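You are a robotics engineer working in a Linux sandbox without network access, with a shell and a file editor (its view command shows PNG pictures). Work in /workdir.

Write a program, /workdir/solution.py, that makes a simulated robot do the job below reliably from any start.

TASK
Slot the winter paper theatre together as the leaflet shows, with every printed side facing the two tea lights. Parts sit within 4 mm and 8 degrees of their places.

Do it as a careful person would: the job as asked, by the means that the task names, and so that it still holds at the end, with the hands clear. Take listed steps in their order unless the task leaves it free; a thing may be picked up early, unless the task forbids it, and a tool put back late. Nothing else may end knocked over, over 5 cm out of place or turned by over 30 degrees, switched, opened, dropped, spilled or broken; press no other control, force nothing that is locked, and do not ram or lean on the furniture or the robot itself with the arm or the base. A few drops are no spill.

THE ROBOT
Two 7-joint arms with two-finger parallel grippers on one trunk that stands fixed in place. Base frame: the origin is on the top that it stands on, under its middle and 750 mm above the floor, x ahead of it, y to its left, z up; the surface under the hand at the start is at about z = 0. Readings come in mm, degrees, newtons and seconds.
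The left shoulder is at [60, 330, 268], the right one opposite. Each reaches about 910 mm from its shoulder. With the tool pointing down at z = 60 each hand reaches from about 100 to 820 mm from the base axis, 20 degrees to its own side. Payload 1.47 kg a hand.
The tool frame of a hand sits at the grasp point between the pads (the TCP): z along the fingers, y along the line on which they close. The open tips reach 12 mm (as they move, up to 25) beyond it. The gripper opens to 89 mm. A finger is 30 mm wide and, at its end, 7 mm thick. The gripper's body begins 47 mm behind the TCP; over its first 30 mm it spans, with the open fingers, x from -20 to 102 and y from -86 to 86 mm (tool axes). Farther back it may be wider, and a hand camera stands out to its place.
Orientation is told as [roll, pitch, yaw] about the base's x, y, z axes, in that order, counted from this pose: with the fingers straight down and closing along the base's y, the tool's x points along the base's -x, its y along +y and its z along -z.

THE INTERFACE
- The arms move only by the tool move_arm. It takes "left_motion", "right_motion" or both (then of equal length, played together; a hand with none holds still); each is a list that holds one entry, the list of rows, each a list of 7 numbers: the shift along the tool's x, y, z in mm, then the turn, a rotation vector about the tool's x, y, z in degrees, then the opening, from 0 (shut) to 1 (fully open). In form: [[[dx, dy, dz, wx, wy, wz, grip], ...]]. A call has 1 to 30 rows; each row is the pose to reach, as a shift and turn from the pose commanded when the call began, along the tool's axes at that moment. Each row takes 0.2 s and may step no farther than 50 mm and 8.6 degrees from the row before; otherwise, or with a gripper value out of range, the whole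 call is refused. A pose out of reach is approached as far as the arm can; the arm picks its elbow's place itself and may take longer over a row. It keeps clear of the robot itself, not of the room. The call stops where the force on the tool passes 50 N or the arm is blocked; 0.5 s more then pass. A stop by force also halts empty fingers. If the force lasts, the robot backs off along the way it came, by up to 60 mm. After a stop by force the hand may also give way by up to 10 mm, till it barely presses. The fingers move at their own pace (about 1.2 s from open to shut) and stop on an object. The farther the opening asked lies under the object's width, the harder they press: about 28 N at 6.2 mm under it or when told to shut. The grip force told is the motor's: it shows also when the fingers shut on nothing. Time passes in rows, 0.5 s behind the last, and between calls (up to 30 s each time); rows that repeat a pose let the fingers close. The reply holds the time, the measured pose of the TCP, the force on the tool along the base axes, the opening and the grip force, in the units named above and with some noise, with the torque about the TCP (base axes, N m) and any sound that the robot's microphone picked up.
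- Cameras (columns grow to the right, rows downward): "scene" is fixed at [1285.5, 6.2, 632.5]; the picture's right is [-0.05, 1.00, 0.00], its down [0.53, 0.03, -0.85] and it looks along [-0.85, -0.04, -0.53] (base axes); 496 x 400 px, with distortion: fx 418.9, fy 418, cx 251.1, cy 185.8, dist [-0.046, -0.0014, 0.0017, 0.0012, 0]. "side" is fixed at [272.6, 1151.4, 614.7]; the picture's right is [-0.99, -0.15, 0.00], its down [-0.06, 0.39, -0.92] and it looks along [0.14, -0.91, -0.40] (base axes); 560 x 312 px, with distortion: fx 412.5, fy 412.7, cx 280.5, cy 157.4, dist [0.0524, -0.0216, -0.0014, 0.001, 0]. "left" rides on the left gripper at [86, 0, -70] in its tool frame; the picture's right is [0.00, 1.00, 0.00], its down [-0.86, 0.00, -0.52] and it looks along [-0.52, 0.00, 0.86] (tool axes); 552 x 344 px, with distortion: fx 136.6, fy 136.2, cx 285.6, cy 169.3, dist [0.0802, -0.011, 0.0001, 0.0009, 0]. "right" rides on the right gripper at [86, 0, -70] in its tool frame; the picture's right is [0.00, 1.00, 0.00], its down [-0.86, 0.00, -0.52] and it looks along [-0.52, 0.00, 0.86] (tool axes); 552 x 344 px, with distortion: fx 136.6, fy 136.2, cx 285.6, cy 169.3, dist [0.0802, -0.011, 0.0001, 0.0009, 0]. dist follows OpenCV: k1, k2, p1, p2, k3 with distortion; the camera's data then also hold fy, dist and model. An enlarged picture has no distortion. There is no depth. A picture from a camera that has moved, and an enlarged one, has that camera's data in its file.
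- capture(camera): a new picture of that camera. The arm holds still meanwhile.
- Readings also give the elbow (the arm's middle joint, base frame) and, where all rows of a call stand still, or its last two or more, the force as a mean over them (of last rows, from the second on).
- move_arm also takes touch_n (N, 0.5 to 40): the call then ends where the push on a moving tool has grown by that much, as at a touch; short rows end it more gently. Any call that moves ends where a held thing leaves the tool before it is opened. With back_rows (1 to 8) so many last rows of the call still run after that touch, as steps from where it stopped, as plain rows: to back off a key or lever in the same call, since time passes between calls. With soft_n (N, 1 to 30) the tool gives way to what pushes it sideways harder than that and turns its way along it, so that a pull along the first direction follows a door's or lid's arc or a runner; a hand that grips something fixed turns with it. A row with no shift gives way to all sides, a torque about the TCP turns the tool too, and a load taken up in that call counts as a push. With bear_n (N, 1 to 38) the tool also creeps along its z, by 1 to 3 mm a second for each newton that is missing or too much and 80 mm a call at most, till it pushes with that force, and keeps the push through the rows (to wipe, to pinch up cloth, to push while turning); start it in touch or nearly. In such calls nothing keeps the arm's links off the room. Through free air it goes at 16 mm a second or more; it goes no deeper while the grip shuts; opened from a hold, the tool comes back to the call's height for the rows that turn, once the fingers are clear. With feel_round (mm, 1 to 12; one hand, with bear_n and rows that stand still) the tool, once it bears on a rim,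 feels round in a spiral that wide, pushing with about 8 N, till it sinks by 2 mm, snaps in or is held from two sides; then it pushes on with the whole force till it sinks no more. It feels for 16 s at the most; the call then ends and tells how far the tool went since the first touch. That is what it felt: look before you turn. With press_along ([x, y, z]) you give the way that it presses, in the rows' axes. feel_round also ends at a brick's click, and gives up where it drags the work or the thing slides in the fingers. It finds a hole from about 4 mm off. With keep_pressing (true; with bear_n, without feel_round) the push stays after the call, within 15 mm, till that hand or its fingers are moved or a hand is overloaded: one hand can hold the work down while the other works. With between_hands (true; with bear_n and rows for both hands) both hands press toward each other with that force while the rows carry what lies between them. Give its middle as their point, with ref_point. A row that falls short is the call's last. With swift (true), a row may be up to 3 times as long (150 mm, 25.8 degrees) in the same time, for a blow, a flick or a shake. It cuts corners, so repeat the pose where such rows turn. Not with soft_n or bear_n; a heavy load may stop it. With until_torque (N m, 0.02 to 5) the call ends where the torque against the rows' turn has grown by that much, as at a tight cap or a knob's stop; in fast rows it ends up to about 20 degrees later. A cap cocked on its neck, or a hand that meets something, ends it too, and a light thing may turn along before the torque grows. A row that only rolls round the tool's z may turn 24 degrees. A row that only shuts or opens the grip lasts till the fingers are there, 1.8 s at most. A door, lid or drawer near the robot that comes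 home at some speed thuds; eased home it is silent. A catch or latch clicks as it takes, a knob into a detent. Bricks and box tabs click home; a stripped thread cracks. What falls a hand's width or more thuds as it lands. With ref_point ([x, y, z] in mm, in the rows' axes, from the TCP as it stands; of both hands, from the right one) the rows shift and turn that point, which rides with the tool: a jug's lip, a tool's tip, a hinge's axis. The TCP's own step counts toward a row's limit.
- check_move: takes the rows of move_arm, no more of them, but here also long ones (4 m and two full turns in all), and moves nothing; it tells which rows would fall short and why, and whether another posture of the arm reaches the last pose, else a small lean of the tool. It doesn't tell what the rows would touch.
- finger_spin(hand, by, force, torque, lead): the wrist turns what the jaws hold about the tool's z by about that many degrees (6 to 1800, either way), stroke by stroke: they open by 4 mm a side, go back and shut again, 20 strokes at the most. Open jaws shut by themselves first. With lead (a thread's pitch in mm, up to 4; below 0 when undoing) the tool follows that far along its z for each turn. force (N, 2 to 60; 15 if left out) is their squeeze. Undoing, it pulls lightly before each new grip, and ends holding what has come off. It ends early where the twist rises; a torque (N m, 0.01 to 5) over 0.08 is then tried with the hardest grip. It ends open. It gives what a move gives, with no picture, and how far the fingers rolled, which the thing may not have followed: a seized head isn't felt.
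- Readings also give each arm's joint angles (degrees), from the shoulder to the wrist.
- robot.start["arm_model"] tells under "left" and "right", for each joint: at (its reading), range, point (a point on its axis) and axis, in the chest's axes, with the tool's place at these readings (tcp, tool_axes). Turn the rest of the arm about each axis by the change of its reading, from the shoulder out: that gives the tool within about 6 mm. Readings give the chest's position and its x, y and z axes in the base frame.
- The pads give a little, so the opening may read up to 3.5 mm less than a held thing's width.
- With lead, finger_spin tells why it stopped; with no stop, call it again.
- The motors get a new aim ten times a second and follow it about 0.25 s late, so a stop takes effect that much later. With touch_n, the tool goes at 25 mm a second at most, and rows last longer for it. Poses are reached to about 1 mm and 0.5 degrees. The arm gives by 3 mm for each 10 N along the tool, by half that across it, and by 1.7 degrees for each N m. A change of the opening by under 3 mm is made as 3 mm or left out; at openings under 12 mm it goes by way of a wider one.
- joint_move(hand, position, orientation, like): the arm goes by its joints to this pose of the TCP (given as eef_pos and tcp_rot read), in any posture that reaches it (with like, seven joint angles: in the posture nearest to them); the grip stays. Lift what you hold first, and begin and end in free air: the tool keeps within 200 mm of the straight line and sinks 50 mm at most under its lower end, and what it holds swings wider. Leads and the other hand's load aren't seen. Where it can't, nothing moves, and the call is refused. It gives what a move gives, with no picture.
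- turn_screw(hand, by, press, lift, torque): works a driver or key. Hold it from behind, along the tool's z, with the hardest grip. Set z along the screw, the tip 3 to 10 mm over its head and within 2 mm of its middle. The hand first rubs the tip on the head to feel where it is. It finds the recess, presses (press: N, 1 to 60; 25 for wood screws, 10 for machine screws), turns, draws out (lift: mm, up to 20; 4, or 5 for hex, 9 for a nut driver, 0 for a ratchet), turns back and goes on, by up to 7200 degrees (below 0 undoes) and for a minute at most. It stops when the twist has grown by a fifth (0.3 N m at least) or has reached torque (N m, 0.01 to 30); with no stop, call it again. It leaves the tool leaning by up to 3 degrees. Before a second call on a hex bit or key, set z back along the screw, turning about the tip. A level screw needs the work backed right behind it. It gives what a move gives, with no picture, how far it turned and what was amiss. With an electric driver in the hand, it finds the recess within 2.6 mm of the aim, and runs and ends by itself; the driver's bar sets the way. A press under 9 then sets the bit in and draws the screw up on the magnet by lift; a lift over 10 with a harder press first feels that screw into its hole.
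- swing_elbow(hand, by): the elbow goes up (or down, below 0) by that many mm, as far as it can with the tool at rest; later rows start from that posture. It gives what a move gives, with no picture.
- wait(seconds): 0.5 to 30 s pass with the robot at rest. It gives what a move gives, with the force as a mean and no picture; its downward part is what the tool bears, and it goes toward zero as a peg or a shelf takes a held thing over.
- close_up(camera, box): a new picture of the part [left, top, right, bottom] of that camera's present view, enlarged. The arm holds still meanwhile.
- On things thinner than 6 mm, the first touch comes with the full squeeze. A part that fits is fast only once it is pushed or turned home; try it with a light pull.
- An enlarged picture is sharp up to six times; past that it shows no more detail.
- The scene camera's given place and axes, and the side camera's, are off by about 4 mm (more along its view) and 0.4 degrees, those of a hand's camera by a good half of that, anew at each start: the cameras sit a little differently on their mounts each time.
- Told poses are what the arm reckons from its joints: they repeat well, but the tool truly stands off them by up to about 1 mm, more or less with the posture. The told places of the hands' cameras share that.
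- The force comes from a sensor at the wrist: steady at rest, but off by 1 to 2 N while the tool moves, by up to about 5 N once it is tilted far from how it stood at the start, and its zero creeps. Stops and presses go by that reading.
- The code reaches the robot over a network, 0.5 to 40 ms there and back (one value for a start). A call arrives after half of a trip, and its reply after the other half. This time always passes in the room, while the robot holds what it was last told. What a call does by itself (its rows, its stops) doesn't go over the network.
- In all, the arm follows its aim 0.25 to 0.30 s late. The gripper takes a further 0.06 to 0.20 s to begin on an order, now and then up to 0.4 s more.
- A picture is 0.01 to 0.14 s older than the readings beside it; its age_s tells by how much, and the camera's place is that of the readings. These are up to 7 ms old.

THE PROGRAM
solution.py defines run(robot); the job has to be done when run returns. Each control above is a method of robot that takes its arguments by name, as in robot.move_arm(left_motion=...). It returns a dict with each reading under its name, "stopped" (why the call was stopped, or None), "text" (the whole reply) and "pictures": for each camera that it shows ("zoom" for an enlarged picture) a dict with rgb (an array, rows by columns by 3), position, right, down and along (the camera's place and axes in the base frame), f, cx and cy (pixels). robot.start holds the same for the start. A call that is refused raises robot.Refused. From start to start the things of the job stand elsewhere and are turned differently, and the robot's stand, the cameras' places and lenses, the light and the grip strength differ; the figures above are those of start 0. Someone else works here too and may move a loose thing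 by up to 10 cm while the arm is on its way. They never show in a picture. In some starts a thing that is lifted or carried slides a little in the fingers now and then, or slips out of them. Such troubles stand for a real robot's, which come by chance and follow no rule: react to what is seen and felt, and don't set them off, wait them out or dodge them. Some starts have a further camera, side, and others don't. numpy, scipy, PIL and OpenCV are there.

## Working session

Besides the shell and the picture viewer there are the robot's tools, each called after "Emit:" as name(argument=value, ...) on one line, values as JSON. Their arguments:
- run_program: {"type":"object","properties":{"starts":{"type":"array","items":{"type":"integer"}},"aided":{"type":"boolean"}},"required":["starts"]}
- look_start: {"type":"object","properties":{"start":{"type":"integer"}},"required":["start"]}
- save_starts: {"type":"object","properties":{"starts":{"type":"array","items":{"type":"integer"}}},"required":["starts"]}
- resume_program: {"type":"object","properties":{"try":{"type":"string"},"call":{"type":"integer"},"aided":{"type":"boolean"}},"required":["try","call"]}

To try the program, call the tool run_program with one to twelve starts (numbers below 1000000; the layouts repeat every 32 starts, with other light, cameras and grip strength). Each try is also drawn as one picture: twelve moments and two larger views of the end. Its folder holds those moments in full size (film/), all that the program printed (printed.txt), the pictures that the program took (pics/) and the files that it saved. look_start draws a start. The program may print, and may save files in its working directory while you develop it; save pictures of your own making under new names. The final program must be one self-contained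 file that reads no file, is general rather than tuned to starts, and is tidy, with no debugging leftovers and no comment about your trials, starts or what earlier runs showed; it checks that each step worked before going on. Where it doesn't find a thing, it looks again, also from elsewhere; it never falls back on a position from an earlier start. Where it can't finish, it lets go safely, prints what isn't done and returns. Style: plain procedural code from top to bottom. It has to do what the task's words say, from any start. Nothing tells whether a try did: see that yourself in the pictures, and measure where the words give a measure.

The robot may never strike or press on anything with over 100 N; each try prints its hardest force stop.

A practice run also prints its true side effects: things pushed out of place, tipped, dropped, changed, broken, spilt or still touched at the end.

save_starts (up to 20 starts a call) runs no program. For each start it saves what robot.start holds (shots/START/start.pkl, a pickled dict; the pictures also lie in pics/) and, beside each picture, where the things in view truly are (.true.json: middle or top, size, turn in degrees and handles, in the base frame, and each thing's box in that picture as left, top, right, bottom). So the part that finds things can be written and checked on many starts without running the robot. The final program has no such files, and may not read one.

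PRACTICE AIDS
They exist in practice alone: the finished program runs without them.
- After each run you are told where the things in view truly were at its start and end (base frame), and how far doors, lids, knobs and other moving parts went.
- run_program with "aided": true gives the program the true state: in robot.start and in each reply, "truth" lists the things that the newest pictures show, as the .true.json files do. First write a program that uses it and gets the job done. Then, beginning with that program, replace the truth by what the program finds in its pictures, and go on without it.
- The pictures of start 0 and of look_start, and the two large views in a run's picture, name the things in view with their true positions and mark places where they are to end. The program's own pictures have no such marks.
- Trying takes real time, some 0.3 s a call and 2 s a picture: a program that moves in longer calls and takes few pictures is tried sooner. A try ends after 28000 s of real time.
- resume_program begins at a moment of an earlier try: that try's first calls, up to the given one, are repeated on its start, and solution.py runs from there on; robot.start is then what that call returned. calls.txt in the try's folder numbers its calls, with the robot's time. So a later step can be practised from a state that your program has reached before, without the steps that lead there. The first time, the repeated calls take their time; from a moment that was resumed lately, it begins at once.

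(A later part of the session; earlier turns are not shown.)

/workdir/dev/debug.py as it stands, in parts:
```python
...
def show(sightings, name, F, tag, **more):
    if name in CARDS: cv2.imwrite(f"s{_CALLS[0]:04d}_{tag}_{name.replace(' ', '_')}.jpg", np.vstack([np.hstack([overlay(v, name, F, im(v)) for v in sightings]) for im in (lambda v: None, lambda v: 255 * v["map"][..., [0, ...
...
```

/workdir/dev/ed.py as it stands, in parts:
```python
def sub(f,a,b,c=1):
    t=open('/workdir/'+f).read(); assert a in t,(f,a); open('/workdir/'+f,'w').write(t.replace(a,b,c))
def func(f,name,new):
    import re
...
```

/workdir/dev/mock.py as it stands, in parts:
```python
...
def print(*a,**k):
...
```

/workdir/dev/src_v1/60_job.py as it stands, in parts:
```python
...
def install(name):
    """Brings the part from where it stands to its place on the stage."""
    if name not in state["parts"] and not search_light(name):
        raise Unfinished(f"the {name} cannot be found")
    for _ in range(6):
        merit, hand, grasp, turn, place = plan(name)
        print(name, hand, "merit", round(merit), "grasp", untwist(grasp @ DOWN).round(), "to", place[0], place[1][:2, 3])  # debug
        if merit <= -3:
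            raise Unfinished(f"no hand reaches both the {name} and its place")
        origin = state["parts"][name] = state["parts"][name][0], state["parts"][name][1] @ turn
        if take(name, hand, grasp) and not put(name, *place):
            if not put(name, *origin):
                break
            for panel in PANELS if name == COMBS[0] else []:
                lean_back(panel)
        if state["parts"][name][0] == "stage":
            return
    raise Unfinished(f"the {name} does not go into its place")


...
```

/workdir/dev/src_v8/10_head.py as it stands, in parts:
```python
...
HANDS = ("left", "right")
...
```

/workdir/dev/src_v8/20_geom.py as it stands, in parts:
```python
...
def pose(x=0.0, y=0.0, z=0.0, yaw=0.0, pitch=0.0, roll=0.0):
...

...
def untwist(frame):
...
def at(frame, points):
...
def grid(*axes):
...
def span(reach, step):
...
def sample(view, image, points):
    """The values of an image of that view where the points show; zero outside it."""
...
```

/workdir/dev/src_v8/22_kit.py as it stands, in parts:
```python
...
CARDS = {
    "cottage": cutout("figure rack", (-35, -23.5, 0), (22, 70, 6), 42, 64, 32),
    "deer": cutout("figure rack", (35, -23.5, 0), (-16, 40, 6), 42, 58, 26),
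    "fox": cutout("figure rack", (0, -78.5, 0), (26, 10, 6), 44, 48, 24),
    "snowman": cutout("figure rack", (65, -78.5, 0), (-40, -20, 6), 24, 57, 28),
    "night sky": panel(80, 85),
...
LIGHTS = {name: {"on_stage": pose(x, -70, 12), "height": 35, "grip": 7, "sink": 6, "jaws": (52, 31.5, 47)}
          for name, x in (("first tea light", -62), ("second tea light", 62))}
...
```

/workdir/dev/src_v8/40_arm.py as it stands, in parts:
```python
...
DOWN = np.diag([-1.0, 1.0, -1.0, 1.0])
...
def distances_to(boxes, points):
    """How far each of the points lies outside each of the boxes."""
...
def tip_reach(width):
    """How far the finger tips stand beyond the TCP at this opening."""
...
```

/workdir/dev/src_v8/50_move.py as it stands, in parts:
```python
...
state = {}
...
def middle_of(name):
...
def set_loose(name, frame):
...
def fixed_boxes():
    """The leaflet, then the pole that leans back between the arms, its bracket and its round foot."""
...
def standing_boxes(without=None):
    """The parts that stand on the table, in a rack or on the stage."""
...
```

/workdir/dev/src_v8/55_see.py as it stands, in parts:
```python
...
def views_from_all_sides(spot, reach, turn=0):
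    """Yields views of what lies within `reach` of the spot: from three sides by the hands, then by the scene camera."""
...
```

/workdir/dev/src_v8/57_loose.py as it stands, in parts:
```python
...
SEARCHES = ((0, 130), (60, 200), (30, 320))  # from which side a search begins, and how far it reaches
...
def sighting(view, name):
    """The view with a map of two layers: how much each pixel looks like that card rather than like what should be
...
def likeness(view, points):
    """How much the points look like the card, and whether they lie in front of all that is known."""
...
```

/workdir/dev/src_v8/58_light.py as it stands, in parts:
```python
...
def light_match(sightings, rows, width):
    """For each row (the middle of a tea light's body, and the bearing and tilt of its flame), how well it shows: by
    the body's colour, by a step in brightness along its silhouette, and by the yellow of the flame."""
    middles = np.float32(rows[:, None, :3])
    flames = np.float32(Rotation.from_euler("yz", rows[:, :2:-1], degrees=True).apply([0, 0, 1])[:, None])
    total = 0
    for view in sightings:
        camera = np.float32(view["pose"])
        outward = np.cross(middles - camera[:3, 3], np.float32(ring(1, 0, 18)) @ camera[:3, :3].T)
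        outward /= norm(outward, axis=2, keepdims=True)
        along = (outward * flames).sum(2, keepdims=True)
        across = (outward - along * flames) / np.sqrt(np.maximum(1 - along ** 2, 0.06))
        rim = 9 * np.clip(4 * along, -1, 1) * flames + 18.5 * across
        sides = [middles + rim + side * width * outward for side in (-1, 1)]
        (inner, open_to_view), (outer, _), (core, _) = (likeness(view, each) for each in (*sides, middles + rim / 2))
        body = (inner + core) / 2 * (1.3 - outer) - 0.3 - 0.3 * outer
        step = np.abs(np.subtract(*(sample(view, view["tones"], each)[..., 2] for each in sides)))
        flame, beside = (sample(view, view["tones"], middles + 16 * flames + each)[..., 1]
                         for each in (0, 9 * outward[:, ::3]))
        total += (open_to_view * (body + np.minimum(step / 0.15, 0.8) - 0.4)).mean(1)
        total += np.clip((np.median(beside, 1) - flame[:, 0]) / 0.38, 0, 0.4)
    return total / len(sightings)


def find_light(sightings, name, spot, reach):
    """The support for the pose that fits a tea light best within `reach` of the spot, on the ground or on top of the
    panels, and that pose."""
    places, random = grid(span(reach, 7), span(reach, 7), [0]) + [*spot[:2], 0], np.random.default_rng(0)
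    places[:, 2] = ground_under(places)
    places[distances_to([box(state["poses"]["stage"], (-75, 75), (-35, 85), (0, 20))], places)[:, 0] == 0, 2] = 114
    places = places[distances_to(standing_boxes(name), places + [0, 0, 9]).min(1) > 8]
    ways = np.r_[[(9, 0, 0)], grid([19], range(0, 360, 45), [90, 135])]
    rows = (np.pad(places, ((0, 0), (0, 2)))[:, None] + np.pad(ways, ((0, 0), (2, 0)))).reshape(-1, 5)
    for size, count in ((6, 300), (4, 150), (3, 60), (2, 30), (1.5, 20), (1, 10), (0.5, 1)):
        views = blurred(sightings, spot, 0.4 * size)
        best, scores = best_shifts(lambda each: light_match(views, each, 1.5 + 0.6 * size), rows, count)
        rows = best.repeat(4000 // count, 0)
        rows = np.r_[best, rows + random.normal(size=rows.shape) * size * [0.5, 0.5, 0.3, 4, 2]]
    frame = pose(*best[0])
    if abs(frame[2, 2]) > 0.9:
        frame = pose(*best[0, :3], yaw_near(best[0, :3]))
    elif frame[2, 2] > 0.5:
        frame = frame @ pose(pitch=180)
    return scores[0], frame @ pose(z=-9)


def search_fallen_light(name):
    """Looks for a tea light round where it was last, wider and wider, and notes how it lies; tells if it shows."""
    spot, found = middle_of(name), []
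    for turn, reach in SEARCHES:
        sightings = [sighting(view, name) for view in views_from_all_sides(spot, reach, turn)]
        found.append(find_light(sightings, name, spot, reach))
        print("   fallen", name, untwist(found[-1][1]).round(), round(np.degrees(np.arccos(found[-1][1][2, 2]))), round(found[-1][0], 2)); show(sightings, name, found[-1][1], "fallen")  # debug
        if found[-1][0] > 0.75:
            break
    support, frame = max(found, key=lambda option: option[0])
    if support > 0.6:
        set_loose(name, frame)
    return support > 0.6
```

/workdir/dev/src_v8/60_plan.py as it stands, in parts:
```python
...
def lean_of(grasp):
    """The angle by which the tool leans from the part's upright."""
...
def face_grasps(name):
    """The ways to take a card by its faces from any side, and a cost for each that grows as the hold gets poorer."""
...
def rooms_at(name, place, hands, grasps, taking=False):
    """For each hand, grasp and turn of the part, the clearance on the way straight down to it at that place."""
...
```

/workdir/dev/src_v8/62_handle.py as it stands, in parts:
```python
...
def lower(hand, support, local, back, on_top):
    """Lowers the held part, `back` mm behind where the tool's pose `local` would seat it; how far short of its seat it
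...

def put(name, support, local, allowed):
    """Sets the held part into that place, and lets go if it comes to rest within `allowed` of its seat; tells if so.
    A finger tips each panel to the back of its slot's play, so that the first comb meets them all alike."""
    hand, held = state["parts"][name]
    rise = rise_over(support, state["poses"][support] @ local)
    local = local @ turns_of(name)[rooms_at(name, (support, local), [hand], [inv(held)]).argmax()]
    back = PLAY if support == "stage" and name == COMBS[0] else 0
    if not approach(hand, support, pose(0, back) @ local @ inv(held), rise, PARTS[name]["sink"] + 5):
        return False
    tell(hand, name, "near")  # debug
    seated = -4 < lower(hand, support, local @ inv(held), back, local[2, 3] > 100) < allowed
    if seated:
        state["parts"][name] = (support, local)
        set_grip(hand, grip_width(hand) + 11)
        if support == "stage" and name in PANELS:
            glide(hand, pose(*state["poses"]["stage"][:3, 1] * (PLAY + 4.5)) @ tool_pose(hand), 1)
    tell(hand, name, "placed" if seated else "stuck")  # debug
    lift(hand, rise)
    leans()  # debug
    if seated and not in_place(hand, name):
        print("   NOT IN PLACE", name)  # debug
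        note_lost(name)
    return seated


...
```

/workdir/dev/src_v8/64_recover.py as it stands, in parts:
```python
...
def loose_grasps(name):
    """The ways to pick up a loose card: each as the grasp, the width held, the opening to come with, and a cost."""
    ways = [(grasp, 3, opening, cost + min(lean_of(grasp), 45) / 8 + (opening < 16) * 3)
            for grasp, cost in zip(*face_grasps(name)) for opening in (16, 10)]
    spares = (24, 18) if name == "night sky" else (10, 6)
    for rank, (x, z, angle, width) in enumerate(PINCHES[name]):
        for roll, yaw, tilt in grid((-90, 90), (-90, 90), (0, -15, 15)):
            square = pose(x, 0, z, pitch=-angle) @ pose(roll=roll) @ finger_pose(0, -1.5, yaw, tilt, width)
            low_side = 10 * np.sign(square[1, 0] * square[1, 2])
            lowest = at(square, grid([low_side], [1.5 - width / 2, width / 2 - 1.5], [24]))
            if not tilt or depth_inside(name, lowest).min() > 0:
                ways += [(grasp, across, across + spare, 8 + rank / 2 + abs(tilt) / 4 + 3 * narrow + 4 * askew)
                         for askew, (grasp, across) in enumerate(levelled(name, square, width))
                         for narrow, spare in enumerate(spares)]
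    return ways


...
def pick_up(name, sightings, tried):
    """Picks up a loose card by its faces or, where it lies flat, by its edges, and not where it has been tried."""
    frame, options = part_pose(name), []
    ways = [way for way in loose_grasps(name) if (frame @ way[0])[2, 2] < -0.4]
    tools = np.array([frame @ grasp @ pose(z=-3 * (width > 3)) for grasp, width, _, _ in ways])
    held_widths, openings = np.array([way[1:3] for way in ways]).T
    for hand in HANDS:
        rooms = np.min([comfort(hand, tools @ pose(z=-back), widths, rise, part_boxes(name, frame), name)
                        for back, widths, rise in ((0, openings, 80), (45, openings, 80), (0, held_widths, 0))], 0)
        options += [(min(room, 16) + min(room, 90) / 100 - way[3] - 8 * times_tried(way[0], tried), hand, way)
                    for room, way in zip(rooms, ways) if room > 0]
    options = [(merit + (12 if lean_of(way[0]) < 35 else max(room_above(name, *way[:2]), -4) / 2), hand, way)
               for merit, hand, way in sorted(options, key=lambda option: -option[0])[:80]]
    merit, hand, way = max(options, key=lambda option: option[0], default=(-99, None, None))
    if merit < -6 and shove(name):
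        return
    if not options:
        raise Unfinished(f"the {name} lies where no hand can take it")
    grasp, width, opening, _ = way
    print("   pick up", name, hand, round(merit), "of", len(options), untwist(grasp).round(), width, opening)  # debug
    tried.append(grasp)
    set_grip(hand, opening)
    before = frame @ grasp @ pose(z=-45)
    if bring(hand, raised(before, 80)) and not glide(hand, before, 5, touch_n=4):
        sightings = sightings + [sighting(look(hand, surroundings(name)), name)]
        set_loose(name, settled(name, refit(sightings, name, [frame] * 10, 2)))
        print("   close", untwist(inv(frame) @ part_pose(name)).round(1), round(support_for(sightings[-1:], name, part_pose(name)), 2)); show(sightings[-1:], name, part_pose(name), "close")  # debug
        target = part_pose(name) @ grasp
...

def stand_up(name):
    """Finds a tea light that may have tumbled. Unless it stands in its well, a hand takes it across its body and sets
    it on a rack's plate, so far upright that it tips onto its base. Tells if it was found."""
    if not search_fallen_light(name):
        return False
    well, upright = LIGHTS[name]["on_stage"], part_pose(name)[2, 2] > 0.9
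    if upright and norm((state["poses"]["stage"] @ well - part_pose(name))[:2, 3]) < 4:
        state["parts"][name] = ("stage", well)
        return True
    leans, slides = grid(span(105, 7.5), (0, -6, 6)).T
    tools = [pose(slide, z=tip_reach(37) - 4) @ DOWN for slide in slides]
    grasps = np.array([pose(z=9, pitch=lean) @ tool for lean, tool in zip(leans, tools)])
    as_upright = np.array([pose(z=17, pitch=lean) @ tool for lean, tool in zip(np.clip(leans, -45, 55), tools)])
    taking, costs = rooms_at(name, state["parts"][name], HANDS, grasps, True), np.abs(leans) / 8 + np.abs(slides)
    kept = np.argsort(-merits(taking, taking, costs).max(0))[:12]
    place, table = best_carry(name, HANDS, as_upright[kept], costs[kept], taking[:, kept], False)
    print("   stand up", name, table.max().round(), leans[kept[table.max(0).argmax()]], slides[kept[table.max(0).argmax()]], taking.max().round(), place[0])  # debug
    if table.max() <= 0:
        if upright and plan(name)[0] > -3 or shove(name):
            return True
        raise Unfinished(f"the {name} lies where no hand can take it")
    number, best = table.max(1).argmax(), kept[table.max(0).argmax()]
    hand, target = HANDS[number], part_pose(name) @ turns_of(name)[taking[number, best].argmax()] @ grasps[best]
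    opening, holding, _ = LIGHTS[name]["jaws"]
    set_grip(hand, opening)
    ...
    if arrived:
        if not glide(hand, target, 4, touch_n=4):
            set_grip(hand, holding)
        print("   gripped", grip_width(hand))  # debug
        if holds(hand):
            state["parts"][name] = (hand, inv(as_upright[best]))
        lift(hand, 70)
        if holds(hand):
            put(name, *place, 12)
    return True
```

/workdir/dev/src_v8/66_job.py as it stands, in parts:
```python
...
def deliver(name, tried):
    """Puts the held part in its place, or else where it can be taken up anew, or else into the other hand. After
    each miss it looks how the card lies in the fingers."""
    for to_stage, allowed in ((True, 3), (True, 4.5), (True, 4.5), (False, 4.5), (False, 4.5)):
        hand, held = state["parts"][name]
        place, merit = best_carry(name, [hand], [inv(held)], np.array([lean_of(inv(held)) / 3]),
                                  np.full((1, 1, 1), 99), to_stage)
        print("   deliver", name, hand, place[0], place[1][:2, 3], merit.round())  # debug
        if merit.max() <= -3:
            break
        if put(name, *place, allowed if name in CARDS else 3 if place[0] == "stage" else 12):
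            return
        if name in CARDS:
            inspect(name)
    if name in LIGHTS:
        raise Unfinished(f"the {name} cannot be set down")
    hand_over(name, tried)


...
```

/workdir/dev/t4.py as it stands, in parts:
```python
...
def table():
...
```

View /workdir/v/r2.png

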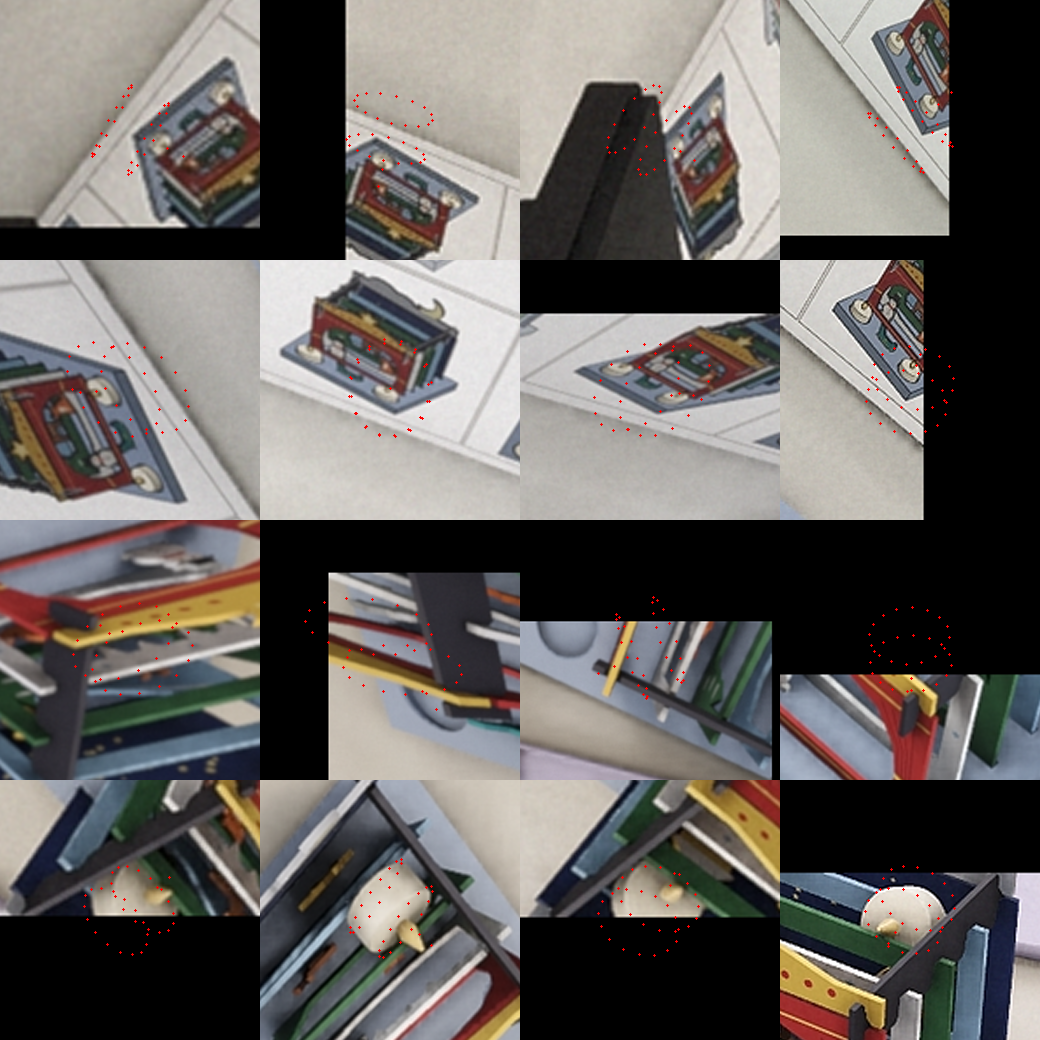

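```bash
cd /workdir && cat > /tmp/e4.py <<'EOF'
import sys; sys.path.insert(0,'dev')
from ed import sub, func
f='src/58_light.py'
sub(f,'''    total = 0
    for view in sightings:
        camera''','''    total, seen = 0, len(sightings)
    for view in sightings:
        camera''')
sub(f,'''        flame, beside = (sample(view, view["tones"], middles + 16 * flames + each)[..., 1]
                         for each in (0, 9 * outward[:, ::3]))
        total += (open_to_view * (body + np.minimum(step / 0.15, 0.8) - 0.4)).mean(1)
        total += np.clip((np.median(beside, 1) - flame[:, 0]) / 0.38, 0, 0.4)
    return total / len(sightings)''','''        step = np.minimum(step / 0.15, 0.8) * np.minimum(np.minimum(inner, core) / 0.12, 1)
        flame, beside = (sample(view, view["tones"], wicks + each)[..., 1] for each in (0, 9 * outward[:, ::3]))
        yellow = np.clip((np.median(beside, 1)[:, None] - flame) / 0.38, 0, 0.4)
        total += (open_to_view * (body + step - 0.4) + yellow * np.minimum(2 * likeness(view, wicks)[0], 1)).mean(1)
        seen += open_to_view.mean(1)
    return 2 * total / seen''')
sub(f,'''    total, seen = 0, len(sightings)''','''    wicks, total, seen = middles + 16 * flames, 0, len(sightings)''')
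sub(f,'''    places = places[distances_to(standing_boxes(name), places + [0, 0, 9]).min(1) > 8]
''','''    places = places[distances_to(standing_boxes(name), places + [0, 0, 9]).min(1) > 8]
    places = places[distances_to(fixed_boxes(), places + [0, 0, 9]).min(1) > 20]
''')
func(f,'search_fallen_light','''
def search_fallen_light(name):
    """Looks for a tea light round where it was last, wider and wider, and closely at whatever may be it. Notes how it
    lies; tells if it shows."""
    def look_round(spot, reach, turn):
        sightings = [sighting(view, name) for view in views_from_all_sides(spot, reach, turn)]
        result = find_light(sightings, name, spot, reach)  # debug
        print("   fallen", name, reach, at(result[1], [0, 0, 17.5]).round(), round(np.degrees(np.arccos(result[1][2, 2]))), round(result[0], 2)); show(sightings, name, result[1], "fallen")  # debug
        return result  # debug
        return find_light(sightings, name, spot, reach)

    found = []
    for turn, reach in SEARCHES:
        support, frame = look_round(middle_of(name), reach, turn)
        found.append(look_round(frame[:3, 3], 42, turn + 60) if support > 0.35 else (support, frame))
        if found[-1][0] > 0.7:
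            break
    support, frame = max(found, key=lambda option: option[0])
    if support > 0.45:
        set_loose(name, frame)
    return support > 0.45
''')
f='src/62_handle.py'
sub(f,'''    """Sets the held part into that place, and lets go if it comes to rest within `allowed` of its seat; tells if so.
    A finger tips each panel to the back of its slot's play, so that the first comb meets them all alike."""''','''    """Sets the held part into that place, and lets go if it comes to rest within `allowed` of its seat, or is a tea
    light on a rack's plate; tells if so. A finger tips each panel to the back of its slot's play, so that the first
    comb meets them all alike."""''')
sub(f,'''    seated = -4 < lower(hand, support, local @ inv(held), back, local[2, 3] > 100) < allowed
''','''    short = lower(hand, support, local @ inv(held), back, local[2, 3] > 100)
    seated = -4 < short < allowed or name in LIGHTS and support != "stage"
''')
sub(f,'def put(name, support, local, allowed):','def put(name, support, local, allowed=3):')
sub('src/66_job.py','''        if put(name, *place, allowed if name in CARDS else 3 if place[0] == "stage" else 12):''','''        if put(name, *place, allowed if name in CARDS else 3):''')
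f='src/64_recover.py'
sub(f,'''    leans, slides = grid(span(105, 7.5), (0, -6, 6)).T
    tools = [pose(slide, z=tip_reach(37) - 4) @ DOWN for slide in slides]
    grasps = np.array([pose(z=9, pitch=lean) @ tool for lean, tool in zip(leans, tools)])
    as_upright = np.array([pose(z=17, pitch=lean) @ tool for lean, tool in zip(np.clip(leans, -45, 55), tools)])
    taking, costs = rooms_at(name, state["parts"][name], HANDS, grasps, True), np.abs(leans) / 8 + np.abs(slides)
''','''    grasps, as_upright, costs = body_grasps()
    taking = rooms_at(name, state["parts"][name], HANDS, grasps, True)
''')
sub(f,'''leans[kept[table.max(0).argmax()]], slides[kept[table.max(0).argmax()]], ''','''untwist(grasps[kept[table.max(0).argmax()]] @ DOWN).round(), ''')
sub(f,'put(name, *place, 12)','put(name, *place)')
sub(f,'''def stand_up(name):''','''def body_grasps():
    """The ways to take a tea light across its body from any side: the tool's poses in its frame, the tool's poses
    over the spot where it is then set down as upright as the hand can, and a cost for each."""
    ways = []
    for lean in span(150, 7.5):
        leaning = np.clip(lean, -45, 55)
        tilt = np.radians(abs(lean - leaning))
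        height = 9 * abs(np.cos(tilt)) + 18.5 * np.sin(tilt)
        for slide, shallow in ((0, 0), (-6, 0), (6, 0), (0, 7 * abs(np.cos(np.radians(lean))))):
            tool = pose(slide, z=tip_reach(37) - 4 + shallow) @ DOWN
            ways.append((pose(z=9, pitch=lean) @ tool, pose(z=height, pitch=leaning) @ tool,
                         abs(lean) / 10 + abs(slide) + shallow))
    return [np.array(each) for each in zip(*ways)]


def stand_up(name):''')
sub(f,'''    ways = [(grasp, 3, opening, cost + min(lean_of(grasp), 45) / 8 + (opening < 16) * 3)
            for grasp, cost in zip(*face_grasps(name)) for opening in (16, 10)]''','''    ways = [(grasp, 3, opening, cost + min(lean_of(grasp), 45) / 8 + tight)
            for grasp, cost in zip(*face_grasps(name)) for opening, tight in ((16, 0), (10, 3), (0, 22))]''')
sub(f,'''    """The ways to pick up a loose card: each as the grasp, the width held, the opening to come with, and a cost."""''','''    """The ways to pick up a loose card: each as the grasp, the width held, the opening that needs room, and a cost.
    As a last resort only shut fingers need room, since a card that is leant on gives way in its slot."""''')
sub(f,'''                        for back, widths, rise in ((0, openings, 80), (45, openings, 80), (0, held_widths, 0))], 0)''','''                        for back, widths, rise in ((0, openings, 80), (45, openings, 80),
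                                                   (0, np.minimum(held_widths, openings), 0))], 0)''')
sub(f,'''    grasp, width, opening, _ = way
''','''    grasp, width, opening = *way[:2], max(way[2], 10)
''')
EOF
python /tmp/e4.py && python dev/s2.py /workdir/runs/050_start191/s0266_found_hill.pkl && sed -n '/^def pick_up/,/tried.append/p' src/64_recover.py
```

```text
   pick up hill right -13 of 4 [ -45.    0.  128.   -0. -150.   -0.] 3 10
dir/runs/050_start191/s0266_found_hill.pkl 22
def pick_up(name, sightings, tried):
    """Picks up a loose card by its faces or, where it lies flat, by its edges, and not where it has been tried."""
    frame, options = part_pose(name), []
    ways = [way for way in loose_grasps(name) if (frame @ way[0])[2, 2] < -0.4]
    tools = np.array([frame @ grasp @ pose(z=-3 * (width > 3)) for grasp, width, _, _ in ways])
    held_widths, openings = np.array([way[1:3] for way in ways]).T
    for hand in HANDS:
        rooms = np.min([comfort(hand, tools @ pose(z=-back), widths, rise, part_boxes(name, frame), name)
                        for back, widths, rise in ((0, openings, 80), (45, openings, 80),
                                                   (0, np.minimum(held_widths, openings), 0))], 0)
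        options += [(min(room, 16) + min(room, 90) / 100 - way[3] - 8 * times_tried(way[0], tried), hand, way)
                    for room, way in zip(rooms, ways) if room > 0]
    options = [(merit + (12 if lean_of(way[0]) < 35 else max(room_above(name, *way[:2]), -4) / 2), hand, way)
               for merit, hand, way in sorted(options, key=lambda option: -option[0])[:80]]
    merit, hand, way = max(options, key=lambda option: option[0], default=(-99, None, None))
    if merit < -6 and shove(name):
        return
    if not options:
        raise Unfinished(f"the {name} lies where no hand can take it")
    grasp, width, opening = *way[:2], max(way[2], 10)
    print("   pick up", name, hand, round(merit), "of", len(options), untwist(grasp).round(), width, opening)  # debug
    tried.append(grasp)
```

```bash
cd /workdir && ls && wc -l src/*.py && cat build.sh
```

```text
__pycache__
build.sh
dev
mont.py
pics
runs
shots
solution.py
src
start0
truth.py
v
    25 src/10_head.py
    90 src/20_geom.py
    40 src/22_kit.py
    71 src/23_shapes.py
    76 src/25_look.py
    42 src/30_find.py
   103 src/32_fit.py
   114 src/40_arm.py
   246 src/50_move.py
   310 src/55_see.py
   238 src/57_loose.py
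    72 src/58_light.py
   114 src/60_plan.py
   143 src/62_handle.py
   377 src/64_recover.py
    78 src/65_stage.py
   130 src/66_job.py
  2269 total
#!/bin/bash
cd /workdir
if [ "$1" = final ]; then cat src/*.py | grep -v '# debug$' > solution.py; else cat src/*.py dev/debug.py $1 > solution.py; fi
python -m py_compile solution.py && wc -l solution.py
```

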